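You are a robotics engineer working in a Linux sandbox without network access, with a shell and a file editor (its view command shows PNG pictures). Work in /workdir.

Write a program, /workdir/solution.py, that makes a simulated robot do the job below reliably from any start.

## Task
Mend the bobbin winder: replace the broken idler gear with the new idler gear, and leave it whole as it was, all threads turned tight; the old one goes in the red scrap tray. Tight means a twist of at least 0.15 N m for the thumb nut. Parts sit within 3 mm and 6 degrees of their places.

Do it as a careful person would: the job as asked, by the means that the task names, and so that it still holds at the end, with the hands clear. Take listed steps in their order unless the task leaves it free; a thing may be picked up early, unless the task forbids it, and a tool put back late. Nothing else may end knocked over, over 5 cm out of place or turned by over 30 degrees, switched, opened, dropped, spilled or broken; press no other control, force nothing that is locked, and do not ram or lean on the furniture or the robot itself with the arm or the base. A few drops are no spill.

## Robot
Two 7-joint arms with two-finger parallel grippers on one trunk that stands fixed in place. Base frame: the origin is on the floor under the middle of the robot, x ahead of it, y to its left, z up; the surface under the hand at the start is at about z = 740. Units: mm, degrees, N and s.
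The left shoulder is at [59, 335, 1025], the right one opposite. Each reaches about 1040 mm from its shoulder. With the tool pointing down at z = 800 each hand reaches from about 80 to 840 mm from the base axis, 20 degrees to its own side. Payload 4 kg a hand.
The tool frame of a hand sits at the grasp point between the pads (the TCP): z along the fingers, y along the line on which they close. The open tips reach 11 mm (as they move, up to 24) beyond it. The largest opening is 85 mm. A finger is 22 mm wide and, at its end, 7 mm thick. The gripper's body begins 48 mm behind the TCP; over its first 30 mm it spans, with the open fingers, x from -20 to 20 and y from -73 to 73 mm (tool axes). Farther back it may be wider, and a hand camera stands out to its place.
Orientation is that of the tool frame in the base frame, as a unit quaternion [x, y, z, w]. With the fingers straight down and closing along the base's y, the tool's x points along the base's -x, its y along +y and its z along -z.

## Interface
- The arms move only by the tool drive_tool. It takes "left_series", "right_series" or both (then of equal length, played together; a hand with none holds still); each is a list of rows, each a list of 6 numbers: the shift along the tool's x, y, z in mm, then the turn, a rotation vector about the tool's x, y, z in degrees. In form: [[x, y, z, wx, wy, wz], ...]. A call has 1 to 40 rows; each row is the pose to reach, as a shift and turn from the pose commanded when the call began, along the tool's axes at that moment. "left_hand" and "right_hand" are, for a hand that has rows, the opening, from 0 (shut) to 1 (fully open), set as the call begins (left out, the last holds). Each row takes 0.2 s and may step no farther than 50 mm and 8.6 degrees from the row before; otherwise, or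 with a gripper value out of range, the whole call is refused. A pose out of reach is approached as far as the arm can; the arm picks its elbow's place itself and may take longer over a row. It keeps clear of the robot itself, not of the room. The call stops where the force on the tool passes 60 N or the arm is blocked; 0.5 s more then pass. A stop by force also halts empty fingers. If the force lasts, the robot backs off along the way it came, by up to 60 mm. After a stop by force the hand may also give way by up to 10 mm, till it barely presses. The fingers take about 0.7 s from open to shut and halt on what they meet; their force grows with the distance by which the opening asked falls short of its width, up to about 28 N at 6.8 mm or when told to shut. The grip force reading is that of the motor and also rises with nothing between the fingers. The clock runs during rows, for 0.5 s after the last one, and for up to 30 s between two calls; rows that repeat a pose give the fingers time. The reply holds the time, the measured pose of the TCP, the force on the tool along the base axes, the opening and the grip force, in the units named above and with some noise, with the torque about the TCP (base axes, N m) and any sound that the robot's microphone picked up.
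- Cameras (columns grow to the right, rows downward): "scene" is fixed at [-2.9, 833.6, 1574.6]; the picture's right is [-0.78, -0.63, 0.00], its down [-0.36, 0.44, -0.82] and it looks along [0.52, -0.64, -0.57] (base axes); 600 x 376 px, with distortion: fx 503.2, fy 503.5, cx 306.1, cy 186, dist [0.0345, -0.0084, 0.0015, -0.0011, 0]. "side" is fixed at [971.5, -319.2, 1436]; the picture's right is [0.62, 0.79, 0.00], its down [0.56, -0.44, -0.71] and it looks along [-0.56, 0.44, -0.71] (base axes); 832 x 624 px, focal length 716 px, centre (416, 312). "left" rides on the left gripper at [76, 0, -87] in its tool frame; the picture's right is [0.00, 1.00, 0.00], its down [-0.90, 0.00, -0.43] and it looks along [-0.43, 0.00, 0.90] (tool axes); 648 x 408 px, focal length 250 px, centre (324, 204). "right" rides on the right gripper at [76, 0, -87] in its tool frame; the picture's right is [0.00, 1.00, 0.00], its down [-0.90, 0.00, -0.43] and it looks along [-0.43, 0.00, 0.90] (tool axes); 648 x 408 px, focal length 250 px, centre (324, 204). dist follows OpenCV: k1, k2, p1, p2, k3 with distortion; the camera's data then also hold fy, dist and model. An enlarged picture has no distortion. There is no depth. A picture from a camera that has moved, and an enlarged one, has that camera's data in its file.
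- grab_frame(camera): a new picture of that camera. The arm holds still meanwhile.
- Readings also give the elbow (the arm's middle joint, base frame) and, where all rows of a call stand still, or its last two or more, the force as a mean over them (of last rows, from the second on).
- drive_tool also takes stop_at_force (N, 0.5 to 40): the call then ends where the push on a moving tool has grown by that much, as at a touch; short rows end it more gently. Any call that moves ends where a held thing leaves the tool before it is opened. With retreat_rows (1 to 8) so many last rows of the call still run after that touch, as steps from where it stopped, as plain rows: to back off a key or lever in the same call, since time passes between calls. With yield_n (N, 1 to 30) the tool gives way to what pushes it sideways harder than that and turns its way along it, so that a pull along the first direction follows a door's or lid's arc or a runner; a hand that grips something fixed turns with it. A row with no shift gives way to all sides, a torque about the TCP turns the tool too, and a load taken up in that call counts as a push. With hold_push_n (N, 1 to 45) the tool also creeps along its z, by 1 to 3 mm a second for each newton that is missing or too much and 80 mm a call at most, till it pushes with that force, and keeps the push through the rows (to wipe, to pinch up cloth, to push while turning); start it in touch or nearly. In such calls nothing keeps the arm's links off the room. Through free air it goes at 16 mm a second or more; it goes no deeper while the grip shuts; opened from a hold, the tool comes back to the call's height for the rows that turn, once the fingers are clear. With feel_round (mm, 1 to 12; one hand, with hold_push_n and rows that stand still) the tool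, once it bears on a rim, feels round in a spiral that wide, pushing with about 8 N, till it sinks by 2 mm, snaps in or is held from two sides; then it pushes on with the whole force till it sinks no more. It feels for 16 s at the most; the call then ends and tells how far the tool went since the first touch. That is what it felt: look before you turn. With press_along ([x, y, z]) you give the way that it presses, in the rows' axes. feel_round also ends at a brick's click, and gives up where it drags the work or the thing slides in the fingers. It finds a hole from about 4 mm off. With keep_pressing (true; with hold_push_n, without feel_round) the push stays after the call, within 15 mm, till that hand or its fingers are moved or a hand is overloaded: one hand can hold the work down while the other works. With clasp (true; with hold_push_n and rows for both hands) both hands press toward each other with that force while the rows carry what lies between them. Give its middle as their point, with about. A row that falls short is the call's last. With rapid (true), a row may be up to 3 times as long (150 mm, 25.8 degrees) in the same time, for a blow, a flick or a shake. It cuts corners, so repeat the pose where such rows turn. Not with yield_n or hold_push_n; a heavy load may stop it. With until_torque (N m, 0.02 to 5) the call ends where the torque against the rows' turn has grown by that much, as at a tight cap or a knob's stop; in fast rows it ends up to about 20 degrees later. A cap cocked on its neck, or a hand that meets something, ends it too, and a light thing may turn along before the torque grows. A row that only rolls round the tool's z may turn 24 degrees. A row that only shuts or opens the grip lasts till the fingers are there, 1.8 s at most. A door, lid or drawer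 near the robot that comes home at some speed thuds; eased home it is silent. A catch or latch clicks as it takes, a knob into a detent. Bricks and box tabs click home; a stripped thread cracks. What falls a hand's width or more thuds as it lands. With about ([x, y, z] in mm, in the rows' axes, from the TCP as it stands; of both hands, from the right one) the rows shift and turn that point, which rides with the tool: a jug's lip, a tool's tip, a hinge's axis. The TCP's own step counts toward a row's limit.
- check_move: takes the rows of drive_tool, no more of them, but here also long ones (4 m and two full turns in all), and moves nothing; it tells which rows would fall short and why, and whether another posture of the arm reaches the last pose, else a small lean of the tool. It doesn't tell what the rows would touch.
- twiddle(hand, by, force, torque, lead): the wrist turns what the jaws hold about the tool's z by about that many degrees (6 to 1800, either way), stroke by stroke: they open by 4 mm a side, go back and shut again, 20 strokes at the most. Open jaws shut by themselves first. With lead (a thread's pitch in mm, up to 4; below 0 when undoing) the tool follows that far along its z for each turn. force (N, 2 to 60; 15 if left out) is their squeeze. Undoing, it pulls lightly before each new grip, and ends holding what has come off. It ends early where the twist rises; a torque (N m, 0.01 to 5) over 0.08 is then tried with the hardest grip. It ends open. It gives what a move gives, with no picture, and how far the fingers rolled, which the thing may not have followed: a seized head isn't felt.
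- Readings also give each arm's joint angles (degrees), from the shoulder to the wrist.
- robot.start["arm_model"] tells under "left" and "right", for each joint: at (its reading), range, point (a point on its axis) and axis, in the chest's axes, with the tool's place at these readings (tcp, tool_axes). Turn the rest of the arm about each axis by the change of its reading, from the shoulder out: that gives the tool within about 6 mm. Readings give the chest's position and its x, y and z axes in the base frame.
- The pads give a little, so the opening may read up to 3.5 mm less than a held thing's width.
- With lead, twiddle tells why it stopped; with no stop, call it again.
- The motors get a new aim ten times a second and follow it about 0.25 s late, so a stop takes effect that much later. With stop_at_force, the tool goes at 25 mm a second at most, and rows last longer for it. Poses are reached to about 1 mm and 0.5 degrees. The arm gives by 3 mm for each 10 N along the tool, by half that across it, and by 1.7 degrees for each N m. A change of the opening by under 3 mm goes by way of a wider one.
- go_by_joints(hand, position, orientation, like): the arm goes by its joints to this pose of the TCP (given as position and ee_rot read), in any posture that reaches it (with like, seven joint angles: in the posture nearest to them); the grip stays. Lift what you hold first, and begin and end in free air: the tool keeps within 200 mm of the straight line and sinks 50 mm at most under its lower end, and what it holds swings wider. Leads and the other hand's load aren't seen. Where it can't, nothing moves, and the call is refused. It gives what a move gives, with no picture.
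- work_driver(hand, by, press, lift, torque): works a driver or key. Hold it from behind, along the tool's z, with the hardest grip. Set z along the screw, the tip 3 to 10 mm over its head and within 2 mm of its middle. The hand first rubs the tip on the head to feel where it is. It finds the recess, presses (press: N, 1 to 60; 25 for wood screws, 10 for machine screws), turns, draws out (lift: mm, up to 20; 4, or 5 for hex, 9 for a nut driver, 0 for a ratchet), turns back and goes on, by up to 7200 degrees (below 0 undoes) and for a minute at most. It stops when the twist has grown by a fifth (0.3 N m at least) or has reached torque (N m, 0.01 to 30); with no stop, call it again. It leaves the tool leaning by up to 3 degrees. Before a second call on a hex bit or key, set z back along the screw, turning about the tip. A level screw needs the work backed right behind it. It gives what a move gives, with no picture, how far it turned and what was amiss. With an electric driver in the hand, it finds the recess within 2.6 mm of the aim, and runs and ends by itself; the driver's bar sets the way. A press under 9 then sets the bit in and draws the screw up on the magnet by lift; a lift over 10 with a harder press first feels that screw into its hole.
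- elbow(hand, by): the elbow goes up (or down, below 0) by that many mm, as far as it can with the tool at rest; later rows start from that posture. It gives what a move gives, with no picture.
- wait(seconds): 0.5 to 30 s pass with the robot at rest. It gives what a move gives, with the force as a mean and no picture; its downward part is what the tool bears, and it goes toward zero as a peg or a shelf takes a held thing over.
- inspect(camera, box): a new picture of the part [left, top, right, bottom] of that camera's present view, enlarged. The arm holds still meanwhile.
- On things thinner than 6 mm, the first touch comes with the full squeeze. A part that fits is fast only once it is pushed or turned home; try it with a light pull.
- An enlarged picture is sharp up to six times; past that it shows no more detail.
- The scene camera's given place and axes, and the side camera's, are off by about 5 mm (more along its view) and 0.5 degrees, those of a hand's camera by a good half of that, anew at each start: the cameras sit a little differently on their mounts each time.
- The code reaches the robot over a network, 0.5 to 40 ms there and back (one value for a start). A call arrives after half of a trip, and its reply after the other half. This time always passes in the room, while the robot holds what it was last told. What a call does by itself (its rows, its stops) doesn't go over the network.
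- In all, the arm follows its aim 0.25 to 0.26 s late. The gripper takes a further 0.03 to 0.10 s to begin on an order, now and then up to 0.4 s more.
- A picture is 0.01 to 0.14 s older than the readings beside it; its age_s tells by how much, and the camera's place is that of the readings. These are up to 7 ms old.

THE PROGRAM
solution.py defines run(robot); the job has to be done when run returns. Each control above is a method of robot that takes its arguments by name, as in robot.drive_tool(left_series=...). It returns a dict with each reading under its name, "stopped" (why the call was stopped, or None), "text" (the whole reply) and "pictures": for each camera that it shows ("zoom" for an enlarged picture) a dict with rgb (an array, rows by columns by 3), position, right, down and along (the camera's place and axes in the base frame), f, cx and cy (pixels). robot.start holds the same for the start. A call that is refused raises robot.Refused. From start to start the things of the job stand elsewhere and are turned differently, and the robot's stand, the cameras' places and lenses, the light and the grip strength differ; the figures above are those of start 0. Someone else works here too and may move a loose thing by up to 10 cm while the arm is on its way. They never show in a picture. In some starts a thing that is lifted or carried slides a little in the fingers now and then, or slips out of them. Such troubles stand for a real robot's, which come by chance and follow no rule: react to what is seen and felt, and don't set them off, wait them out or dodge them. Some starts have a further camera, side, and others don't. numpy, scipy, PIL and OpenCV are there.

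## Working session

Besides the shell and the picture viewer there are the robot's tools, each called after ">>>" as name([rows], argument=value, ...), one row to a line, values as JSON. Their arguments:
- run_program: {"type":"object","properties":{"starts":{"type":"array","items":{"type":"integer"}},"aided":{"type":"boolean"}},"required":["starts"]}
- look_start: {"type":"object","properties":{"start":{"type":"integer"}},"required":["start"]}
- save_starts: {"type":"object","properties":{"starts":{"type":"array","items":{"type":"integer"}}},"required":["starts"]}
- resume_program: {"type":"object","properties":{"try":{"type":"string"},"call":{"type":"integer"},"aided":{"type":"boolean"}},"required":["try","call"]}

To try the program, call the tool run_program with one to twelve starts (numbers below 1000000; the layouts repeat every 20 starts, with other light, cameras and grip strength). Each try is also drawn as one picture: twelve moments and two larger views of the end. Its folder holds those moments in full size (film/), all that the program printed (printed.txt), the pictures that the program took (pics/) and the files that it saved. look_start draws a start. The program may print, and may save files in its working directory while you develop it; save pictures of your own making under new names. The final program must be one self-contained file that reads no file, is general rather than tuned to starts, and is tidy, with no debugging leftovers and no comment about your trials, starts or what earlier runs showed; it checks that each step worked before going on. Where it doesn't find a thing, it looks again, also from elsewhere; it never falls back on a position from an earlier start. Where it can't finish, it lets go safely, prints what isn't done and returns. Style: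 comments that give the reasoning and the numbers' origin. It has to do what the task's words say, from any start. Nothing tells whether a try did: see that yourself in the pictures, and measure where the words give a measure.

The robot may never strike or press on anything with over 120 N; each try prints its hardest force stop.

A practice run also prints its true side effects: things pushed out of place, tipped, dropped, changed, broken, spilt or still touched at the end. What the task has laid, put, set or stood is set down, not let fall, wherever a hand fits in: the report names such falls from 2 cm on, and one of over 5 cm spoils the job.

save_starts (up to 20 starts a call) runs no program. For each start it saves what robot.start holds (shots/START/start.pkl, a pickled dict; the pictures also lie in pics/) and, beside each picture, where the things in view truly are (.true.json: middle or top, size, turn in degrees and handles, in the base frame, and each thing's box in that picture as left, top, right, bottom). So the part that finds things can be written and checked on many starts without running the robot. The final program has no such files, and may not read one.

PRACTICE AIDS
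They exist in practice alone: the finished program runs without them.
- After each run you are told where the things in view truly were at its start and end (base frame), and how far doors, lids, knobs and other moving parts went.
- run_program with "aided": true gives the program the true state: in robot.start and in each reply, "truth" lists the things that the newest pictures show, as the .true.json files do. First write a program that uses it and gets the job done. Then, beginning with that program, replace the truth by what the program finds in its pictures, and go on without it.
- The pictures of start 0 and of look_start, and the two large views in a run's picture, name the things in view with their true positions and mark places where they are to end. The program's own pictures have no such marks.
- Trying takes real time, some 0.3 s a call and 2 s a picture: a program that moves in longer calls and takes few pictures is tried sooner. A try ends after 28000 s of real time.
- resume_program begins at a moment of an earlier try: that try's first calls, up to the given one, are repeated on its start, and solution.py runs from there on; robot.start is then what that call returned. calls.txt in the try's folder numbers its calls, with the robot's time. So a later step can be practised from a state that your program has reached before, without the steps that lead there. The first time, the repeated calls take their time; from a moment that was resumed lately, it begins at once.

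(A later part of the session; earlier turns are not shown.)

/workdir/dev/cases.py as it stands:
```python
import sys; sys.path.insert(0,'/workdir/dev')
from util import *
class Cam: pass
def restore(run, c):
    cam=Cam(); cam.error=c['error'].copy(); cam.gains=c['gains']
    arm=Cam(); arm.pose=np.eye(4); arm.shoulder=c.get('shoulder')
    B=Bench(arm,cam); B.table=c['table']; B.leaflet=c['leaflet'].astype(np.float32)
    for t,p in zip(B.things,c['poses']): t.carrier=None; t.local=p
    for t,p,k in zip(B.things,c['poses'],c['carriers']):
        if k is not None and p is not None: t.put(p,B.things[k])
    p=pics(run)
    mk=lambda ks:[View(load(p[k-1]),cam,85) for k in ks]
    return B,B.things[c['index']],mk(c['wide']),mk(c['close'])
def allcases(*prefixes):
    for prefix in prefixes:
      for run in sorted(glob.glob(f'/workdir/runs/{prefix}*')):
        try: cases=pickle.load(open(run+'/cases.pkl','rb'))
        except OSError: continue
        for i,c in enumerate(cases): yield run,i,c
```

```bash
cd /workdir; cat src/e_job.py; cat src/z_dev.py
```

```text
# ---------------------------------------------------------------- the job

# From 370 mm over the table the camera sees all that the arm can reach. The joint angles are
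# the elbow-up posture there, and the right arm waits beside its shoulder, out of the way.
OVERVIEW, OVERVIEW_JOINTS = downward((400, 130, 1110), 0), (3, 14, -37, 82, 9, 87, 140)
RIGHT_REST, RIGHT_JOINTS = downward((330, -420, 1130), -90), (-17, 10, 0, 92, 0, 80, 100)
LOOKOUTS = [OVERVIEW, downward((400, 130, 1110), 180), downward((400, 380, 1080), 90), downward((440, -60, 1050), 90)]
# From this far back a part lies in the middle of the picture, clear of the fingers.
BACK = 45.
# A nut rides on its thread's start 6 mm over its seat: six turns of 1 mm pitch, or 12 strokes.
THREAD, STROKE, STROKES = 6., 180., 12
# Well over the 0.15 N m that the task asks for, and under what makes the pads slip on a nut.
TIGHT = .27
# A touch. The loose winder starts to slide at 5 N, so guarded moves stop short of that.
TOUCH = 3.


class Job:
    def __init__(self, robot):
        self.arm, self.right = Arm(robot, 'left'), Arm(robot, 'right')
        self.camera = Camera(robot, self.arm)
        self.bench = Bench(self.arm, self.camera)
        self.front = None

    def steps(self):
        bench = self.bench
        first, second = bench.nuts
        return [('find the things', self.survey),
                ('take off the crank', lambda: self.transfer(bench.crank, self.park)),
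                ('take off the first nut', lambda: self.transfer(first, self.park)),
                ('take off the second nut', lambda: self.transfer(second, self.park)),
                ('take off the bridge plate', lambda: self.transfer(bench.plate, self.lay_on_dish)),
                ('put the broken gear in the tray', lambda: self.transfer(bench.old, self.scrap)),
                ('fit the new gear', lambda: self.transfer(bench.new, self.mount)),
                ('put the bridge plate back', lambda: self.transfer(bench.plate, self.mount)),
                ('put the first nut back', lambda: self.transfer(first, self.mount)),
                ('turn the first nut tight', lambda: self.tighten(first)),
                ('put the second nut back', lambda: self.transfer(second, self.mount)),
                ('turn the second nut tight', lambda: self.tighten(second)),
                ('put the crank back', lambda: self.transfer(bench.crank, self.mount))]

    # ---- getting about

    @property
    def held(self):
        return next((thing for thing in self.bench.things if thing.carrier is self.arm), None)

    def load(self, opening):
        """Points on the hand and on what it holds, in tool axes."""
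        points = [hand_shape(round(opening)).skin, HOUSING.skin]
        if self.held:
            points.append(apply(self.held.local, self.held.shape.skin))
        return np.vstack(points)

    @staticmethod
    def clearance(pose, points, heights):
        points = apply(pose, points)
        return (points[:, 2] - heights[tuple(cells_of(points).T)]).min()

    def travel(self, goal, opening=None):
        """Go to a pose over all that is in the way; a part is carried low and gently."""
        arm, start = self.arm, self.arm.aim
        margin = self.held.sag if self.held else 20
        pace = dict(step=25, swing=8) if self.held else dict(step=45, swing=20, rapid=True)
        way = [start, *arm.between(start, goal, pace['step'], pace['swing'])]
        heights, points = self.bench.heights(margin), self.load(max(arm.opening, opening or 0))
        least = np.array([pose[2, 3] + margin - self.clearance(pose, points, heights) for pose in way])
        # The arm lags and cuts corners, so it rises a row early and sinks a row late.
        least = maximum_filter1d(least, 3)
        way = [shift(z=max(0, z - pose[2, 3])) @ pose for pose, z in zip(way, least)] + [goal]
        way = [pose for last, pose in zip([start, *way], way) if not np.allclose(last, pose, atol=1e-3)]
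        DEV.note('  travel', DEV.pose(goal), len(way), 'top', max(p[2, 3] for p in way + [goal]))  #DEV
        # Two still rows let the arm come to rest.
        stopped = arm.follow([*way, goal, goal], opening=opening, **pace)
        self.check_grip()
        if stopped or apart(arm.pose, goal) > 8:
            raise Trouble(f'the hand fell short of its goal ({stopped})')

    def check_grip(self):
        part = self.held
        # The pads give, so the opening may read 3.5 mm less than the part's width.
        if part and self.arm.opening < part.width - 5:
            part.put(part.pose)
            raise Trouble(f'the {part.name} has left the fingers')

    def choose(self, options, opening, margins, *but):
        """The cheapest of some (cost, tool pose) that is in reach and has room round it."""
        options = [pose for _, pose in sorted(options, key=lambda option: option[0])
                   if self.arm.reaches(pose) and self.arm.reaches(pose @ shift(z=-BACK))]
        points = self.load(opening)
        for margin in margins:
            heights = self.bench.heights(margin, *but)
            for pose in options:
                if self.clearance(pose, points, heights) > -.5:
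                    DEV.note('   chose', DEV.pose(pose), 'margin', margin)  #DEV
                    return pose
        return None

    def swing(self, pose):
        """A small cost for turning the hand to a pose and for nearing the last joint's stop."""
        yaw = self.arm.yaw(pose)
        return .05 * abs(yaw - self.arm.yaw(self.arm.pose)) + .03 * abs(yaw - self.arm.easy_yaw(pose[:3, 3]))

    # ---- finding things

    def survey(self):
        """Find the things, measure the table's height and the camera's mount, and find them better."""
        self.right.unwind(RIGHT_REST, RIGHT_JOINTS)
        self.arm.unwind(OVERVIEW, OVERVIEW_JOINTS)
        self.camera.balance()
        loose = self.bench.tray, self.bench.dish, self.bench.new
        self.scan(self.bench.bed, *loose)
        self.touch_table()
        self.calibrate()
        self.travel(OVERVIEW)
        self.scan(*loose)

    def scan(self, *things):
        bench = self.bench
        view = self.camera.look()
        bench.map_leaflet(view)
        missing = [thing for thing in things if not bench.spot(thing, view)]
        for thing in missing:
            self.find(thing)
        # The floor has the table's colour, so nothing is laid nearer than something already stands.
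        self.front = min(apply(thing.pose, thing.shape.points)[:, 0].min() for thing in bench.known())
        DEV.note('survey', [(t.name, DEV.pose(t.pose)) for t in (bench.bed, bench.tray, bench.dish, bench.new)], 'front', self.front); DEV.truth('bed', 'tray', 'dish', 'idler')  #DEV

    def places_near(self, here):
        """Places on the table round a point, with a cost that grows with the distance."""
        return [(.2 * norm(place - here), place) for place in grid(span(240, 20), span(240, 20)) + here
                if place[0] > self.front + 25]

    def touch_table(self):
        """Feel the table's height with the shut fingertips, on a bare spot near the winder."""
        arm, bench = self.arm, self.bench
        spots = [(cost, (*place, bench.table + fingertips(0))) for cost, place in self.places_near(bench.bed.pose[:2, 3])]
        pose = self.choose([(cost, downward(spot, arm.easy_yaw(spot) - 100)) for cost, spot in spots], 0, (30, 20))
        if pose is None:
            return
        self.travel(shift(z=20) @ pose, 0)
        if not arm.rise(-40, step=2, stop_at_force=TOUCH):
            raise Stuck("the table isn't felt at its height")
        bench.table = arm.pose[2, 3] - fingertips(0)
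        DEV.note('table', bench.table)  #DEV
        for thing in (bench.bed, bench.tray, bench.dish, bench.new):
            thing.put(rested(thing.pose, thing.shape, bench.table))

    def find(self, thing):
        """Search for a thing, first from where the hand is and then from elsewhere."""
        for lookout in (None, *LOOKOUTS):
            if lookout is not None:
                if apart(lookout, self.arm.pose) < 10 and abs(wrap(heading(lookout) - heading(self.arm.pose))) < 10:
                    continue
                self.travel(lookout)
            if self.bench.spot(thing, self.camera.look()):
                return
        raise Stuck(f'the {thing.name} is nowhere to be seen')

    def calibrate(self):
        """Measure how the camera sits on the hand, from views of the bed with the hand turned three ways."""
        bench, bed = self.bench, self.bench.bed
        # The plate's top edge lies 32 mm over the bed's, which tells the camera's tilt from its shift.
        rough = bench.laden(bed)
        fine = Shape(rough.solids, [(apply(bench.plate.seat, PLATE.rims[0][0]), 1)])
        for _ in range(3):
            middle, views = apply(bed.pose, (0, 0, BED_TOP)), []
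            for side in (-110, 0, 110):
                yaw = self.arm.easy_yaw(middle) + side
                pose = self.choose([(height, downward(middle, yaw + more) @ shift(-10, 0, -height))
                                    for height in (150, 120, 180) for more in (0, -20, 20)], FULL_OPENING, (20,))
                if pose is not None:
                    self.travel(pose, FULL_OPENING)
                    views.append(bench.look_at(BED, bed.pose, 12))
            if len(views) > 1:
                # The mount is off by some 3 mm and 0.3 degrees, says the robot's description.
                # The teal edge can't be mistaken for another, so it is fitted first, from far off.
                pose, _ = refine(views, rough, bed.pose, RESTING, bench.others(bed),
                                 mount=(4, 4, 4, 0, 0, 0), reaches=(16, 12, 8, 5, 3, 2))
                pose, share = refine(views, fine, pose, RESTING, bench.others(bed),
                                     mount=(3, 3, 3, .3, .3, .3), reaches=(2, 1.5, 1, .6, .4))
                DEV.note('calibrated', len(views), DEV.pose(pose), 'share', share, 'mount', as_row(self.camera.error))  #DEV
                if share > bed.sure:
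                    bed.put(pose)
                    return
            self.camera.error = np.eye(4)
            self.travel(OVERVIEW)
            self.find(bed)
        raise Stuck("the camera's mount can't be measured")

    def sight(self, thing, **options):
        """Make sure where a thing is. False if it had to be searched for."""
        if self.bench.check(thing, **options):
            return True
        self.find(thing)
        return False

    # ---- taking parts

    def transfer(self, part, deliver):
        """Bring a part to its place, beginning again from wherever it is if that goes wrong."""
        for _ in range(10):
            try:
                if self.held is not part:
                    self.take(part)
                deliver(part)
                return
            except Trouble as trouble:
                print(f'{trouble}; trying again')
                DEV.note('TROUBLE', trouble); DEV.truth(part.name.split()[-1])  #DEV
                if not self.held:
                    self.arm.rise(60, opening=part.open, pause=2)
        raise Stuck(f"the {part.name} can't be brought to its place")

    def on_pin(self, part):
        return part.carrier is self.bench.bed and norm(part.local[:2, 3] - part.seat[:2, 3]) < 2.5

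    def grip_on_bed(self, part):
        """The tool's pose for a part on its pin. A nut is met where it will be once it is free."""
        bench = self.bench
        seat = bench.bed.pose @ part.seat @ shift(z=THREAD if part in bench.nuts else 0)
        place = apply(seat, (0, 0, part.tips + fingertips(part.width)))
        return downward(place, heading(bench.bed.pose if part.round else seat) + part.yaw)

    def grip_on_table(self, part):
        """The tool's pose for a loose part: as deep a grip as there is room for, upright if in reach."""
        options = []
        for yaw in range(0, 360, 10) if part.round else (part.yaw, part.yaw + 180):
            for lean in (0, 8, -8, 16, -16, 24, -24):
                # A lean dips one corner of the 22 mm wide fingertips.
                tips = part.tips + 11 * abs(math.sin(math.radians(lean)))
                pose = part.pose @ downward((0, 0, tips), yaw, lean) @ shift(z=-fingertips(part.width))
                lowest = apply(pose, hand_shape(part.width).points)[:, 2].min()
                pose = shift(z=max(0, self.bench.support(pose[:2, 3], part)[1] + 1 - lowest)) @ pose
                backwards = not part.round and yaw != part.yaw
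                options.append((2 * abs(lean) + 100 * backwards + self.swing(pose), pose))
        pose = self.choose(options, part.open, (10, 4, 2), part, part.carrier)
        if pose is None:
            raise Stuck(f'the {part.name} lies where the fingers have no room')
        return pose

    def approach(self, part):
        """Bring the open hand over a part and measure where it is; returns the pose to grip it in."""
        bench = self.bench
        for _ in range(5):
            if self.on_pin(part):
                aim = self.grip_on_bed(part)
                self.travel(aim @ shift(z=-BACK), part.open)
                if not self.sight(bench.bed):
                    continue
                if bench.height_on_pin(part) is None:
                    self.find(part)
                    continue
                if part in (bench.crank, bench.old):
                    # The crank goes back turned as it was, and the new gear's teeth where the old were.
                    part.seat = moved_to(part.local, part.seat[:3, 3])
                    bench.new.seat = bench.old.seat
                return self.grip_on_bed(part)
            aim, believed = self.grip_on_table(part), part.pose
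            self.travel(aim @ shift(z=-BACK), part.open)
            if self.sight(part):
                return shift(*(part.pose - believed)[:3, 3]) @ aim if part.round else part.pose @ inv(believed) @ aim
        raise Trouble(f"the {part.name} doesn't stay where it is seen")

    def reach_for(self, grip):
        """Put the open fingers round a part, stopping if they meet anything."""
        if self.arm.follow([grip @ shift(z=-30), grip], step=5, stop_at_force=2 * TOUCH):
            raise Trouble('the fingers met something on their way down')
        self.arm.settle(grip)

    def take(self, part):
        bench, arm = self.bench, self.arm
        grip, mounted = self.approach(part), self.on_pin(part)
        DEV.note('  take', part.name, DEV.pose(part.pose)); DEV.truth(part.name.split()[-1], 'bed')  #DEV
        self.reach_for(grip)
        if mounted and part in bench.nuts:
            self.undo(part)
        arm.set_fingers(0)
        DEV.note('  gripped', arm.opening, arm.read('grasp_force'), arm.read('contact_force'))  #DEV
        if abs(arm.opening - part.width) > 4:
            raise Trouble(f'the fingers missed the {part.name}')
        # The pads push the part to the middle between them.
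        part.put(part.pose, arm)
< truncated lines 286-298 >
... step=3, stop_at_force=2 * TOUCH)
            self.check_grip()
            if not stopped:
                return
        raise Stuck(f"the {part.name} doesn't come off")

    # ---- the nuts' threads

    def roll(self, angle, opening, press=0., rate=23., **options):
        """Shut or open the fingers, then roll about the tool's axis; above 0 is clockwise from above."""
        count = math.ceil(abs(angle) / rate)
        return self.arm.drive([[0, 0, press, 0, 0, angle * k / count] for k in range(count + 1)], opening, **options)

    def stroke_start(self, nut, way):
        """Roll the open hand to where a stroke uses the middle of the last joint's range."""
        arm = self.arm
        place = self.grip_on_bed(nut)[:3, 3]
        start = downward(place, arm.easy_yaw(place) + way * STROKE / 2)
        arm.follow([start, start], swing=20, pause=2, opening=nut.open - 1, rapid=True)
        arm.settle(start)

    def undo(self, nut):
        """Unscrew a nut till a light pull lifts it. The hand keeps its height while the nut rises."""
        arm, strokes = self.arm, STROKES + 1
        for _ in range(4):
            self.stroke_start(nut, -1)
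            for stroke in range(strokes):
                if stroke:
                    self.roll(STROKE, nut.open - 1)
                self.roll(-STROKE, 0)
                DEV.note('   undo', stroke, arm.read('position'), arm.read('contact_force'), arm.opening)  #DEV
                if arm.opening < nut.width - 5:
                    raise Trouble('the fingers missed the nut')
            nut.put(self.bench.bed.pose @ nut.seat @ shift(z=THREAD), self.bench.bed)
            level = arm.pose
            if not arm.rise(4, step=1, stop_at_force=TOUCH + 1):
                nut.put(shift(z=arm.pose[2, 3] - level[2, 3]) @ nut.pose, self.bench.bed)
                return
            strokes = 3
        raise Stuck("a thumb nut doesn't come off its stud")

    def tighten(self, nut):
        """Screw a nut down till the wrist feels it tight twice running and it is seen on the plate."""
        arm, bench = self.arm, self.bench
        for _ in range(4):
            grip = self.approach(nut)
            if not self.on_pin(nut):
                self.transfer(nut, self.mount)
                continue
            # All but the last turn or so go fast; a fast stroke would stop too late.
            fast = round((nut.local[2, 3] - nut.seat[2, 3]) * 360 / STROKE)
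            fast = STROKES - 1 if fast >= STROKES - 3 else fast - 3
            self.reach_for(grip)
            self.stroke_start(nut, 1)
            for stroke in range(max(fast, 0) + 8):
                # The nut sinks by 0.5 mm a stroke; a little more keeps it on its thread.
                stopped = self.roll(STROKE, 0, .8, 23 if stroke < fast else 7, until_torque=TIGHT)
                DEV.note('   screw', stroke, arm.read('position'), arm.read('contact_force'), arm.read('wrist_torque'), arm.opening); DEV.truth('nut')  #DEV
                if stopped:
                    break
                self.roll(-STROKE, nut.open - 1, -.8)
            self.stroke_start(nut, 1)
            arm.set_fingers(0)
            tight = self.roll(60, 0, 0, 3, until_torque=.75 * TIGHT)
            DEV.note('   confirm', tight, arm.yaw(arm.pose) - arm.easy_yaw(grip[:3, 3]) - 90, arm.read('wrist_torque')); DEV.truth('nut', 'bed')  #DEV
            arm.rise(BACK, pause=3, opening=nut.open)
            height = self.sight(bench.bed) and bench.height_on_pin(nut)
            DEV.note('   nut height', height)  #DEV
            if tight and isinstance(height, float) and height < 1.5:
                return
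        raise Stuck("a thumb nut doesn't come tight")

    # ---- putting parts down

    def lower(self, goal, force=TOUCH):
        """Go straight down till the part touches; returns how far over the goal that was."""
        self.arm.follow([shift(z=-4) @ goal], step=2, stop_at_force=force)
        self.check_grip()
        DEV.note('   lowered', (self.arm.pose - goal)[:3, 3])  #DEV
        return self.arm.pose[2, 3] - goal[2, 3]

    def let_go(self, part, pose, carrier):
        self.arm.follow([self.arm.aim @ shift(z=-BACK)] * 2, step=15, pause=3, opening=part.open)
        part.put(pose, carrier)

    def set_down(self, part, goal, carrier=None):
        """Set a part down with the tool at the goal, and see where it has come to lie."""
        floor = apply(goal @ part.local, part.shape.points)[:, 2].min()
        self.travel(shift(z=part.sag) @ goal)
        if self.bench.has_slid(part):
            raise Trouble(f'the {part.name} has slid in the fingers')
        self.lower(goal)
        lying = moved_to(turn(z=heading(part.pose)) @ part.rest, part.pose[:3, 3])
        self.let_go(part, rested(lying, part.shape, floor), carrier)
        self.sight(part)
        DEV.note('  set down', part.name, DEV.pose(part.pose)); DEV.truth(part.name.split()[-1])  #DEV

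    def park(self, part):
        """Lay a part on the nearest bit of table with room to spare."""
        options = []
        for angle in range(0, 360, 45):
            lying = rested(turn(z=heading(part.pose) + angle) @ part.rest, part.shape, self.bench.table)
            for cost, place in self.places_near(part.pose[:2, 3]):
                pose = shift(*place) @ lying @ inv(part.local)
                options.append((cost + self.swing(pose), pose))
        pose = self.choose(options, part.open, (24, 12))
        if pose is None:
            raise Stuck(f'there is no room to lay the {part.name} down')
        self.set_down(part, pose)

    def over(self, holder, part, plan):
        """Carry a part over a tray and make sure that is still there; returns the pose planned."""
        for _ in range(3):
            pose = plan()
            if pose is None:
                return None
            self.travel(shift(z=part.sag + 10) @ pose)
            believed = holder.pose
            if self.sight(holder, slack=10):
                return shift(*(holder.pose - believed)[:3, 3]) @ pose
        raise Trouble(f"the {holder.name} doesn't stay where it is seen")

    def lay_on_dish(self, plate):
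        """Lay the plate across the dish's rim, where the fingers can get a deep grip on it again."""
        dish = self.bench.dish

        def plan():
            poses = [dish.pose @ shift(z=TRAY_RIM) @ turn(z=yaw) @ inv(plate.local) for yaw in range(0, 360, 15)]
            return self.choose([(self.swing(pose), pose) for pose in poses], plate.open, (24, 14, 8), dish)
        pose = self.over(dish, plate, plan)
        if pose is None:
            self.park(plate)
        else:
            self.set_down(plate, pose, dish)

    def scrap(self, gear):
        """Set the broken gear down in the tray, leaning the hand outward if that is far off."""
        tray = self.bench.tray

        def plan():
            outward = tray.pose[:3, 3] - self.arm.shoulder
            axis = np.cross(outward, (0, 0, 1)) / norm(outward[:2])
            options = []
            # The tray's floor is 100 by 80 and the gear 45 across.
            for x, y, yaw, lean in grid((-18, 0, 18), (-9, 0, 9), range(0, 360, 30), range(0, 31, 6)):
                lying = moved_to(turn(*axis * lean) @ turn(z=yaw), apply(tray.pose, (x, y, 0)))
                pose = rested(lying, GEAR, self.bench.table + TRAY_FLOOR) @ inv(gear.local)
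                options.append((3 * lean + .5 * math.hypot(x, y) + self.swing(pose), pose))
            return self.choose(options, gear.open, (10, 4), tray)
        pose = self.over(tray, gear, plan)
        if pose is None:
            raise Stuck('the red tray is out of reach')
        self.set_down(gear, pose, tray)
        if gear.carrier is not tray:
            raise Trouble('the broken gear lies beside the tray')

    def seated(self, part):
        """The tool's pose that brings the held part to its seat, or a nut to its thread's start."""
        bench = self.bench
        seat = bench.bed.pose @ part.seat @ shift(z=THREAD if part in bench.nuts else 0)
        if part.round:
            spare = wrap(heading(bench.bed.pose) + part.yaw - heading(seat @ inv(part.local)))
            seat = seat @ turn(z=part.period * round(spare / part.period))
        return seat @ inv(part.local)

    def mount(self, part):
        """Slide a part onto its pin, and see that it has gone all the way down."""
        arm, bench = self.arm, self.bench
        rest = part.seat[2, 3] + (THREAD if part in bench.nuts else 0)
        for attempt in range(5):
            # The spindle, the highest pin, ends at 72.
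            self.travel(shift(z=72 + part.sag - rest) @ self.seated(part))
            if not self.sight(bench.bed):
                continue
            if bench.has_slid(part) or attempt == 3:
                self.park(part)
                raise Trouble(f'the {part.name} needs a new grip')
            goal = self.seated(part)
            above = shift(z=part.pin + 2.5 - rest) @ goal
            arm.follow([above], step=5, stop_at_force=TOUCH)
            arm.settle(above)
            DEV.truth(part.name.split()[-1], 'bed')  #DEV
            short = self.lower(goal)
            if short > 2:
                # A firmer push lets the pin's chamfer draw in what is up to 1 mm off.
                short = self.lower(goal, 3 * TOUCH)
            if short > 2:
                arm.drive([np.zeros(6)] * 2, hold_push_n=8, feel_round=4)
                DEV.note('   felt', (arm.pose - goal)[:3, 3], arm.reply['text'][-200:].split('\n')[-1])  #DEV
                self.check_grip()
                short = arm.pose[2, 3] - goal[2, 3]
            if short < 2:
                break
        else:
            raise Trouble(f"the {part.name} doesn't go onto its pin")
        if part is bench.crank:
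            arm.rise(-5, step=1, stop_at_force=8)
        self.let_go(part, goal @ part.local, bench.bed)
        height = self.sight(bench.bed) and bench.height_on_pin(part)
        DEV.note('  mounted', part.name, height, DEV.pose(part.local)); DEV.truth(part.name.split()[-1], 'bed')  #DEV
        if not isinstance(height, float) or height + part.seat[2, 3] - rest > 2:
            raise Trouble(f"the {part.name} isn't seen on its seat")

    def withdraw(self):
        """Set down what the hand still holds, and leave the hand clear of everything."""
        try:
            if self.held:
                self.park(self.held)
        except (Trouble, Stuck):
            self.arm.rise(-150, step=3, stop_at_force=TOUCH)
        arm = self.arm
        arm.rise(max(0, self.bench.table + 220 - arm.pose[2, 3]), pause=3, opening=min(arm.opening + 10, FULL_OPENING))


def run(robot):
    robot = DEV.wrap(robot)  #DEV
    job = Job(robot)
    steps = job.steps()
    try:
        while steps:
            DEV.note('STEP', steps[0][0])  #DEV
            steps[0][1]()
            steps.pop(0)
        print('The bobbin winder is mended.')
    except (Trouble, Stuck, robot.Refused) as why:
        print(f'Stopped: {why}. Not done: ' + ', '.join(name for name, _ in steps) + '.')
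        DEV.note('STOPPED', why)  #DEV
    except Exception:  #DEV
        import traceback; DEV.note('CRASH', traceback.format_exc()); print('CRASH')  #DEV
    job.withdraw()
    DEV.note('END'); DEV.close()  #DEV


import json as _json, pickle as _pickle, time as _time
class _Dev:
    def __init__(s): s.f = None; s.n = 0; s.k = 0; s.nfit = 0; s.t = 0; s.last = {}; s.fits = []
    def open(s): s.f = open('notes.txt', 'w'); s.g = open('log.txt', 'w')
    def note(s, *a):
        if s.f:
            print(s.n, s.t, *[np.round(x, 2).tolist() if isinstance(x, (np.ndarray, float, np.floating)) else x for x in a], file=s.f); s.f.flush()
    def err(s, arm):
        if not arm.reply['stopped'] and apart(arm.aim, arm.pose) > 2.8: s.note('      aim error', (arm.pose - arm.aim)[:3, 3])
    def shot(s, view): view.k = s.k
    def name(s, shape): return next((k for k, v in globals().items() if v is shape), 'BED+' if shape.solids[0] is BED.solids[0] else 'TRAY+')
    def pose(s, T): return '(%.1f %.1f %.1f | %.1f t%.1f)' % (*T[:3, 3], heading(T), tilt(T))
    def draw(s, view, shape, pose, others):
        im = np.clip(view.image[:, :, ::-1], 0, 255).astype(np.uint8).copy()
        P, n, t = view.outline(shape, pose, others)
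        if len(P):
            g = view.edges(P, n, t, .4); uv, sc = view.project(P)
            for p, ok in zip(uv, np.abs(g) < np.maximum(.35, .8 * sc)):
                cv2.circle(im, tuple(np.round(p * 16).astype(int).tolist()), 16, (0, 255, 0) if ok else (0, 0, 255), -1, cv2.LINE_AA, 4)
        return im
    def fit(s, view, shape, guesses, shifts, freedom, others, axes, best):
        s.lastfit = (view, shape, best[0], others)
        if not s.f: return
        s.nfit += 1; d = best[0][:3, 3] - guesses[0][:3, 3]
        s.note('   fit', s.nfit, s.name(shape), 'pic', view.k, s.pose(best[0]), 'score %.2f' % best[1], 'd', axes.T @ d)
        im = s.draw(view, shape, best[0], others); cv2.putText(im, '%d %s %.2f' % (s.nfit, s.name(shape), best[1]), (4, 400), 0, .6, (255, 0, 255), 2)
        cv2.imwrite('fit%03d.jpg' % s.nfit, im, [cv2.IMWRITE_JPEG_QUALITY, 80])
        s.fits.append(dict(k=view.k, opening=view.opening if hasattr(view, 'opening') else None, error=view.camera.error, gains=view.camera.gains, shape=s.name(shape), riders=[x.points for x in shape.solids if x not in BED.solids + TRAY.solids] if '+' in s.name(shape) else None, guesses=guesses, shifts=shifts.astype(np.float16), freedom=freedom, others=[(s.name(a), b) for a, b in others], axes=axes, best=best))
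    def close(s): _pickle.dump(s.fits, open('fits.pkl', 'wb'))
    def truth(s, *names):
        s.note('      truth', [(t['name'], t['centre'], t['yaw'], t['tilt'], t['foot_top_z']) for t in s.last.get('truth', []) if 'centre' in t and any(n in t['name'] for n in names)])
    def wrap(s, robot):
        s.open()
        class R:
            start = robot.start; Refused = robot.Refused
            def __getattr__(_, name):
                fn = getattr(robot, name)
                def call(**kw):
                    r = fn(**kw); s.n += 1; s.t = r.get('time', s.t); s.last = r
                    if name in ('inspect', 'grab_frame'): s.k += 1
                    d = {k: v for k, v in r.items() if k not in ('pictures', 'arm_model')}
                    s.g.write(_json.dumps({'n': s.n, 'call': name, 'kw': {k: (v if 'series' not in k else [len(v), v[-1]]) for k, v in kw.items()}, 'r': d}, default=lambda o: np.asarray(o).tolist()) + '\n'); s.g.flush()
                    if name not in ('inspect', 'grab_frame'):
                        ex = [l[:160] for l in r['text'].split('\n') if l and not l.startswith(('left_', 'right_', 'chest', 'time', 'left joints', 'right joints'))]
                        if ex: s.note('      >', name, ex, 'F', r.get('left_contact_force'), 'o', r.get('left_opening'))
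                    return r
                return call
        return R()
DEV = _Dev()
```

```bash
cd /workdir; sed -n 270,305p src/e_job.py; echo ------; cat dev/t8.py; echo ------; cat dev/t9.py; echo -----; cat dev/x4.py
```

```text
            raise Trouble('the fingers met something on their way down')
        self.arm.settle(grip)

    def take(self, part):
        bench, arm = self.bench, self.arm
        grip, mounted = self.approach(part), self.on_pin(part)
        DEV.note('  take', part.name, DEV.pose(part.pose)); DEV.truth(part.name.split()[-1], 'bed')  #DEV
        self.reach_for(grip)
        if mounted and part in bench.nuts:
            self.undo(part)
        arm.set_fingers(0)
        DEV.note('  gripped', arm.opening, arm.read('grasp_force'), arm.read('contact_force'))  #DEV
        if abs(arm.opening - part.width) > 4:
            raise Trouble(f'the fingers missed the {part.name}')
        # The pads push the part to the middle between them.
        part.put(part.pose, arm)
        part.local[1, 3] = 0
        bench.measure_grip(part)
        if mounted:
            self.draw_off(part)

    def draw_off(self, part):
        """Lift a part off its pin. The crank is snapped on: pulled slowly, it leaves the winder standing."""
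        arm = self.arm
        clear = shift(z=self.bench.table + part.pin + 12 - part.pose[2, 3]) @ arm.aim
        if part is self.bench.crank:
            arm.rise(8, step=1)
        for _ in range(3):
            stopped = arm.follow([clear], step=3, stop_at_force=2 * TOUCH)
            self.check_grip()
            if not stopped:
                return
        raise Stuck(f"the {part.name} doesn't come off")

    # ---- the nuts' threads

------
import sys; sys.path.insert(0,'/workdir/dev')
from cases import *
from scipy.ndimage import gaussian_filter, maximum_filter
def colour(view,name):
    if name!='brown': return view.colour(name)
    hue, strong, bright = cv2.split(cv2.cvtColor(view.image, cv2.COLOR_RGB2HSV)); bright = bright / np.percentile(bright, 70)
    return (hue>13)&(hue<27)&(strong>.25)&(bright>.15)&(bright<.75)
def cover(view, bodies):
    mask=np.zeros(view.image.shape[:2],np.uint8)
    for pose, solid in bodies:
        pixels = np.clip(view.project(apply(pose, solid.points))[0], -9999, 9999)
        hull = cv2.convexHull(pixels.round().astype(np.int32))
        cv2.fillConvexPoly(mask, hull, 1); cv2.polylines(mask, [hull], True, 1, 5)
    return mask
MARK={'crank':('brown',(0,-36,36),8),'thumb nut':('dark',(0,0,9),11),'new gear':('pale',(0,0,8),16),'broken gear':('orange',(0,0,8),16),'bridge plate':('pale',(0,0,4),30)}
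def marks(B,part,views,near):
    name,_,r=MARK[part.name]
    step=3.
    sides=span(240,step)+near[0],span(240,step)+near[1],np.arange(-18,100,step)+B.table
    cells=grid(*sides).reshape(len(sides[0]),-1,3)
    seen=[]
    for view in views:
        mask=colour(view,name)*(1.-cover(view,[(view.tool,s) for s in view.hand.solids]))
        if name!='brown': mask*=1-.6*cover(view,[(o.pose,s) for o in B.known(part) for s in o.shape.solids[not isinstance(o,Part):]])
        seen.append(view.sample(mask.astype(np.float32),np.clip(view.project(cells)[0],-9,9999)))
    seen=np.sort(seen,0)
    vol=(.7*seen[-2]+.3*seen[0]).reshape([len(s) for s in sides])
    resp=gaussian_filter(vol,.6*r/step)-gaussian_filter(vol,1.5*r/step)
    cells=cells.reshape(*vol.shape,3)
    peak=(resp==maximum_filter(resp,int(2*r/step)+1))&(resp>.03)&(cells[...,2]>B.table)&(cells[...,2]<B.table+85)
    peak&=B.leaflet[tuple(np.moveaxis(cells_of(cells),-1,0))]<20
    order=np.argsort(-resp[peak])
    return cells[peak][order],resp[peak][order]
if __name__=='__main__':
  for run,i,c in allcases(*sys.argv[1:]):
    B,part,wide,close=restore(run,c)
    if len(wide)<2: continue
    t=time.time(); P_,R=marks(B,part,wide,c['last'][:3,3])
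    T=np.array(c['truth'][0]['centre'])
    print(run[-3:],part.name,len(wide),'%.1fs'%(time.time()-t),[(round(float(r),2),int(norm(p-T))) for p,r in zip(P_[:5],R)])
------
import sys; sys.path.insert(0,'/workdir/dev')
from t8 import *
ROUGH_GEAR=Shape([Solid(lathe([(21.5,0),(21.5,10)]),'any'),GEAR.solids[1]],[(ring(21.5,10),1),(ring(21.5,0),-1),(ring(10.6,21.6),1)])
def votes(views, shape, pose, shifts, others):
    total=np.zeros(len(shifts))
    for view in views:
        points, normals, _ = view.outline(shape, pose, others)
        if len(points) < 12: continue
        every = len(points) // 100 + 1
        points, (across, down) = points[::every], normals[::every].T
        pixels, scale = view.project(points + shifts[:, None])
        gap = 3
        field = view.sample(view.directions(max(1, round(.6 * gap / scale[0].mean()))), pixels)
        total += (field[..., 0] * (across ** 2 - down ** 2) + field[..., 1] * 2 * across * down).mean(1)
    return total.max()/len(views), shift(*shifts[total.argmax()]) @ pose
def hunt(views, part, place, others, log=None):
    mark=np.array(MARK[part.name][1],float)
    rough=ROUGH_GEAR if part.shape is GEAR else part.shape
    rng=np.random.default_rng(0)
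    n=150 if part.round else 1200
    poses=[shift(*place)@turn(*v)@shift(*-mark) for v in Rotation.random(n,random_state=0).as_rotvec(degrees=True)]
    for gap,reach,keep,spread in ((3,2 if part.round else 1,16,7),(1.5,1,6,3),(.7,1,4,0)):
        shifts=grid(*[span(gap*reach+.01,gap)]*3)
        found=sorted((votes(views,rough,p,shifts,[]) for p in poses),key=lambda v:-v[0])
        best=[]
        for m,p in found:
            if len(best)<keep and all(norm(apply(p,ref)-apply(q,ref),axis=1).max()>2*gap for _,q in best for ref in [np.array([[0,0,0],[0,0,22],mark])]): best.append((m,p))
        if log is not None: log.append([round(m,2) for m,_ in best[:4]])
        poses=[p@shift(*part.shape.middle)@turn(*rng.normal(0,spread,3)*(k>0))@shift(*-part.shape.middle) for _,p in best for k in range(10 if spread else 1)]
    free=(3,3,3,8,8,8)
    fits=[refine(views,part.shape,p@turn(z=a),free,others,reaches=(2,1.5,1.5,1,.6,.4)) for p in poses for a in ((0,3.2,6.4,9.6) if part.shape is GEAR else (0,))]
    fits.sort(key=lambda f:-f[1])
    return fits
if __name__=='__main__':
  ims=[]
  for run,i,c in allcases(sys.argv[1]):
    B,part,wide,close=restore(run,c)
    if len(close)<2 or (len(sys.argv)>2 and sys.argv[2] not in part.name): continue
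    P_,R=marks(B,part,wide,c['last'][:3,3]); T=np.array(c['truth'][0]['centre'])
    d=norm(P_-T,axis=1)
    if d.min()>35: continue
    t=time.time(); lg=[]
    fits=hunt(close,part,P_[np.flatnonzero(d<35)[0]],B.others(part),lg); p,s=fits[0]
    print(run[-3:],part.name,len(close),'%.1fs'%(time.time()-t),'err',(apply(p,part.shape.middle)-T).round(1),'tilt',round(tilt(p)),c['truth'][0]['tilt'],[(round(s,2),round(tilt(p))) for p,s in fits[:5]],lg[0],lg[-1],flush=True)
    ims.append(np.hstack([cv2.resize(DEV.draw(v,part.shape,p,B.others(part))[50:-50,150:-150],(264,234)) for v in (close*2)[:3]]))
  if len(ims)%2: ims.append(ims[0]*0)
  cv2.imwrite('/tmp/m_%s.jpg'%(sys.argv[2] if len(sys.argv)>2 else ''),np.vstack([np.hstack(ims[i:i+2]) for i in range(0,len(ims),2)]))
-----


def run(robot):
    robot = DEV.wrap(robot)
    job = Job(robot); B = job.bench; arm = job.arm
    rng = np.random.default_rng(int(abs(np.array(robot.start['pictures']['left']['rgb'], float).sum())) % 100000)
    cases = []
    def around(place, size):
        views = []
        for side in (-115, 0, 115):
            yaw = arm.easy_yaw(place) + side
            pose = job.choose([(h + abs(m), downward(place, yaw + m) @ shift(0, 0, -h)) for h in (90, 110, 130) for m in (0, -20, 20)], FULL_OPENING, (20,))
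            if pose is None: continue
            job.travel(pose, FULL_OPENING)
            views.append(job.camera.look(None if size is None else grid((-size, size), (-size, size), (-size, size)) + place).k)
        return views
    def drop(part, key, u, v):
        job.take(part)
        here = apply(B.bed.pose, (u, v, 0))
        goal = shift(here[0] - part.pose[0, 3], here[1] - part.pose[1, 3], 0) @ moved_to(turn(z=rng.uniform(-30, 30)) @ arm.aim, arm.aim[:3, 3])
        goal = shift(z=part.sag + rng.uniform(0, 10) - job.clearance(goal, job.load(part.open), B.heights(part.sag))) @ goal
        job.travel(goal)
        last = part.pose
        arm.set_fingers(60); part.put(None); arm.rise(60)
        wide = around(np.r_[last[:2, 3], B.table + 30], None)
        T = [t for t in DEV.last['truth'] if t['name'] == key and 'centre' in t]
        T.sort(key=lambda t: norm(np.array(t['centre'][:2]) - last[:2, 3]))
        DEV.note('dropped', part.name, DEV.pose(last), T[:1])
        close = around(np.array(T[0]['centre'], float), part.shape.radius + 12) if T else []
        cases.append(dict(name=part.name, index=B.things.index(part), last=last, truth=T[:1], wide=wide, close=close, poses=[t.pose for t in B.things], carriers=[B.things.index(t.carrier) if t.carrier in B.things else None for t in B.things], table=B.table, error=job.camera.error, gains=job.camera.gains, leaflet=B.leaflet.astype(np.float16), shoulder=arm.shoulder, front=job.front))
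        _pickle.dump(cases, open('cases.pkl', 'wb'))
    try:
        job.survey()
        side = rng.choice([-1, 1])
        drop(B.crank, 'crank', DRIVE + rng.uniform(-25, 25), -abs(rng.normal(0, 35)) * (1 if rng.random() < .75 else -1))
        drop(B.new, 'idler gear', rng.uniform(30, 90), side * rng.uniform(10, 60))
    except Exception:
        import traceback; DEV.note('CRASH', traceback.format_exc()[-600:]); print('CRASH')
    arm.rise(50); DEV.note('END')
    DEV.close()
```

```bash
cd /workdir; cat dev/build.py; echo ----; cat dev/util.py; echo ----; cat dev/ed.py; echo ----; cat dev/sm.py; echo ---; cat dev/ev.py; echo ---; cat dev/lg.py; echo; ls runs | tail -30; ls dev; nproc; free -g
```

```text
import sys, glob
final = len(sys.argv) > 1 and sys.argv[1] == 'final'
src = ''.join(open(f).read() for f in sorted(glob.glob('/workdir/src/[a-e]_*.py')))
if final:
    src = ''.join(l for l in src.splitlines(True) if not l.rstrip().endswith('#DEV'))
    assert 'DEV' not in src
    open('/workdir/solution.py', 'w').write(src)
else:
    src += open('/workdir/src/z_dev.py').read()
    open('/workdir/dev/sol.py', 'w').write(src)
    if len(sys.argv) > 1 and sys.argv[1] != 'dev': src += open(sys.argv[1]).read()
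    open('/workdir/solution.py', 'w').write(src)
print(len(src.splitlines()), 'lines')
----
import sys, json, glob, time, pickle, os; sys.path.insert(0,'/workdir/dev')
from sol import *
def load(path):
    c=json.load(open(path+'.json')); c['rgb']=cv2.imread(path+'.png')[:,:,::-1].copy(); return c
def pics(run):
    return [f[:-5] for f in sorted(glob.glob(run+'/pics/*.json')) if not os.path.basename(f).startswith('000') and 'true' not in f]
def log(run): return [json.loads(l) for l in open(run+'/log.txt')]
def P(r):
    T=shift(*r['left_position']); T[:3,:3]=Rotation.from_quat(r['left_ee_rot']).as_matrix(); return T
def G(p):
    T=shift(*p['position']); T[:3,:3]=Rotation.from_matrix(np.array([p['right'],p['down'],p['along']]).T).as_matrix(); return T
----
def sub(path, old, new):
    path='/workdir/src/'+{'a':'a_shapes','b':'b_vision','c':'c_arm','d':'d_bench','e':'e_job','z':'z_dev'}[path]+'.py'
    s=open(path).read(); assert s.count(old)==1, (path, old, s.count(old))
    open(path,'w').write(s.replace(old,new))
def between(path, start, end, new):
    path='/workdir/src/'+{'a':'a_shapes','b':'b_vision','c':'c_arm','d':'d_bench','e':'e_job','z':'z_dev'}[path]+'.py'
    s=open(path).read(); a=s.index(start); b=s.index(end,a) if end else len(s)
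    open(path,'w').write(s[:a]+new+s[b:])
----
"""summary of runs: python3 dev/sm.py 013 [pattern]"""
import sys, glob, re
pat=sys.argv[2] if len(sys.argv)>2 else r'table \d|calibrated|TROUBLE|STOPPED|CRASH|felt|END'
for d in sorted(glob.glob(f'/workdir/runs/{sys.argv[1]}*')):
    print('==',d.split('/')[-1]); step=''
    try: L=open(d+'/notes.txt').read().splitlines()
    except OSError: continue
    for l in L:
        if 'STEP' in l: step=l.split('STEP')[1]
        if re.search(pat,l): print(re.sub(r'\s+',' ',l)[:int(sys.argv[3]) if len(sys.argv)>3 else 130], '@'+step if re.search('TROUBLE|STOPPED|felt',l) else '')
---
"""unexpected moves in aided runs: things that moved while not in the fingers, or moved in the fingers"""
import sys; sys.path.insert(0,'/workdir/dev')
from util import *
for run in sorted(glob.glob(f'/workdir/runs/{sys.argv[1]}*')):
    print('==',run.split('/')[-1]); last={}; M=None; grip=False
    for d in log(run):
        r=d['r']; M0,g0=M,grip
        if 'left_position' in r: M=P(r); grip=r['left_grasp_force']>10 and r['left_opening']>5
        names=[t['name'] for t in r.get('truth',[])]
        for t in r.get('truth',[]):
            if 'centre' not in t or names.count(t['name'])>1: continue
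            c=np.array(t['centre'],float); loc=apply(inv(M),c) if M is not None else None
            if t['name'] in last:
                c0,loc0,n0,gg,t0=last[t['name']]
                held=gg and loc0 is not None and norm(loc0)<50
                if held and grip and d['n']-n0<3:
                    if norm(loc-loc0)>2 and 'hold_push_n' not in d['kw']: print(' ',d['n'],r.get('time'),'IN HAND',t['name'],(loc-loc0).round(1),'tilt',t0['tilt'],t['tilt'])
                elif norm(c-c0)>4 and not (grip and norm(loc)<50) and t['name'] not in ('drive gear','spindle gear'): print(' ',n0,d['n'],r.get('time'),'DROP' if held else 'MOVED',t['name'],c0,c,'yaw',t0['yaw'],t['yaw'],'tilt',t0['tilt'],t['tilt'],'tcp',M[:3,3].round())
            last[t['name']]=(c,loc,d['n'],grip,t)
---
import sys, json, numpy as np
from scipy.spatial.transform import Rotation as Rot
lo,hi=int(sys.argv[2]),int(sys.argv[3]); S=sys.argv[4] if len(sys.argv)>4 else 'left'
for l in open(sys.argv[1]+'/log.txt'):
    d=json.loads(l); r=d['r']
    if not lo<=d['n']<=hi: continue
    if S+'_position' not in r or d['call'] in ('inspect','grab_frame'): print(d['n'],d['call']); continue
    R=Rot.from_quat(r[S+'_ee_rot']).as_matrix()
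    ex=[x[:130] for x in r['text'].split('\n') if not x.startswith(('left_','right_','chest','time','left joints','right joints'))]
    print(d['n'],r['time'],r[S+'_position'],round(np.degrees(np.arctan2(-R[1,0],-R[0,0]))),[round(x) for x in r[S+'_joint angles']],r[S+'_contact_force'],r[S+'_wrist_torque'][2],r[S+'_opening'],r[S+'_grasp_force'],ex or '',[(t['centre'],t['tilt']) for t in r.get('truth',[]) if len(sys.argv)>5 and t['name']==sys.argv[5]] or '')

014_start109
014_start110
014_start112
014_start113
014_start114
014_start117
015_start120
015_start121
015_start122
015_start123
015_start124
015_start125
015_start126
015_start127
015_start128
015_start129
015_start130
015_start131
016_start132
016_start133
016_start134
016_start135
016_start136
016_start137
016_start138
016_start139
016_start140
016_start141
016_start142
016_start143
arm2.py
ba1.py
ba2.py
ba3.py
base.py
build.py
camoff.py
cases.py
cmd.py
e1.py
e2.py
e3.py
e4.py
e5.py
e6.py
e7.py
e8.py
e9.py
ed.py
ev.py
geo.py
jl.py
lg.py
mont.py
ortho.py
sm.py
sol.py
t1.py
t2.py
t3.py
t4.py
t5.py
t6.py
t7.py
t8.py
t9.py
true_pose.npy
util.py
vis0.py
x1.py
x2.py
x3.py
x4.py
2
               total        used        free      shared  buff/cache   available
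Mem:               3           0           3           0           0           3
Swap:              0           0           0
```

```bash
cd /workdir; grep -rh "check_move" runs/*/log.txt 2>/dev/null | python3 -c "
import sys, json
seen=set()
for l in sys.stdin:
    d=json.loads(l); t=d['r']['text'][:330]; k=t[:25]
    if k not in seen: seen.add(k); print(list(d['r'].keys()), repr(t))
" | head -12; grep -rl "fall short" runs | head; cat dev/cases.py; ls runs/016_start132; du -sh runs; df -h /workdir | tail -1
```

```text
['stopped', 'text', 'left hand would fall short', 'truth'] 'left hand would fall short: row 2 (row 2: joint 4 at its end (1 is at the shoulder); short by 541.0 mm and 0.0 degrees; no clear posture reaches the last pose from here)'
runs/009_start38/log.txt
runs/009_start38/notes.txt
runs/009_start31/log.txt
runs/009_start31/notes.txt
runs/009_start21/log.txt
runs/009_start21/notes.txt
runs/009_start30/log.txt
runs/009_start30/notes.txt
import sys; sys.path.insert(0,'/workdir/dev')
from util import *
class Cam: pass
def restore(run, c):
    cam=Cam(); cam.error=c['error'].copy(); cam.gains=c['gains']
    arm=Cam(); arm.pose=np.eye(4); arm.shoulder=c.get('shoulder')
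    B=Bench(arm,cam); B.table=c['table']; B.leaflet=c['leaflet'].astype(np.float32)
    for t,p in zip(B.things,c['poses']): t.carrier=None; t.local=p
    for t,p,k in zip(B.things,c['poses'],c['carriers']):
        if k is not None and p is not None: t.put(p,B.things[k])
    p=pics(run)
    mk=lambda ks:[View(load(p[k-1]),cam,85) for k in ks]
    return B,B.things[c['index']],mk(c['wide']),mk(c['close'])
def allcases(*prefixes):
    for prefix in prefixes:
      for run in sorted(glob.glob(f'/workdir/runs/{prefix}*')):
        try: cases=pickle.load(open(run+'/cases.pkl','rb'))
        except OSError: continue
        for i,c in enumerate(cases): yield run,i,c
calls.txt
cases.pkl
film.png
fit001.jpg
fit002.jpg
fit003.jpg
fit004.jpg
fit005.jpg
fit006.jpg
fit007.jpg
fit008.jpg
fit009.jpg
fit010.jpg
fit011.jpg
fit012.jpg
fits.pkl
log.txt
notes.txt
printed.txt
solution.py
192M	runs
/dev/vda        252G  1.7G   80G   3% /
```

```bash
cd /workdir; ls -la src; grep -h "check_move" runs/009_start3[18]/log.txt runs/009_start21/log.txt | python3 -c "
import sys, json
for l in list(sys.stdin)[:5]:
    d=json.loads(l); r=d['r']; r.pop('truth',None); print(d['kw'], r)
" | cut -c1-600; cp -r src /workdir/dev/src_before_recovery
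```

```text
total 92
drwxr-xr-x 2 agent agent  4096 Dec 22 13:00 .
drwxr-xr-x 9 agent agent  4096 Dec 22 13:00 ..
-rw-r--r-- 1 agent agent  8788 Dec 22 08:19 a_shapes.py
-rw-r--r-- 1 agent agent 12453 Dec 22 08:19 b_vision.py
-rw-r--r-- 1 agent agent  5184 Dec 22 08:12 c_arm.py
-rw-r--r-- 1 agent agent 14161 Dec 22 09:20 d_bench.py
-rw-r--r-- 1 agent agent 26794 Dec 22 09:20 e_job.py
-rw-r--r-- 1 agent agent  3707 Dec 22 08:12 z_dev.py
{} {'stopped': None, 'text': 'left hand would fall short: row 2 (row 2: joint 4 at its end (1 is at the shoulder); short by 768.0 mm and 0.0 degrees; no clear posture reaches the last pose from here)', 'left hand would fall short': 'row 2 (row 2: joint 4 at its end (1 is at the shoulder); short by 768.0 mm and 0.0 degrees; no clear posture reaches the last pose from here)'}
{} {'stopped': None, 'text': 'left hand would fall short: row 2 (row 2: joint 4 at its end (1 is at the shoulder); short by 650.0 mm and 0.0 degrees; no clear posture reaches the last pose from here)', 'left hand would fall short': 'row 2 (row 2: joint 4 at its end (1 is at the shoulder); short by 650.0 mm and 0.0 degrees; no clear posture reaches the last pose from here)'}
{} {'stopped': None, 'text': 'left hand would fall short: row 2 (row 2: joint 4 at its end (1 is at the shoulder); short by 541.0 mm and 0.0 degrees; no clear posture reaches the last pose from here)', 'left hand would fall short': 'row 2 (row 2: joint 4 at its end (1 is at the shoulder); short by 541.0 mm and 0.0 degrees; no clear posture reaches the last pose from here)'}
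```

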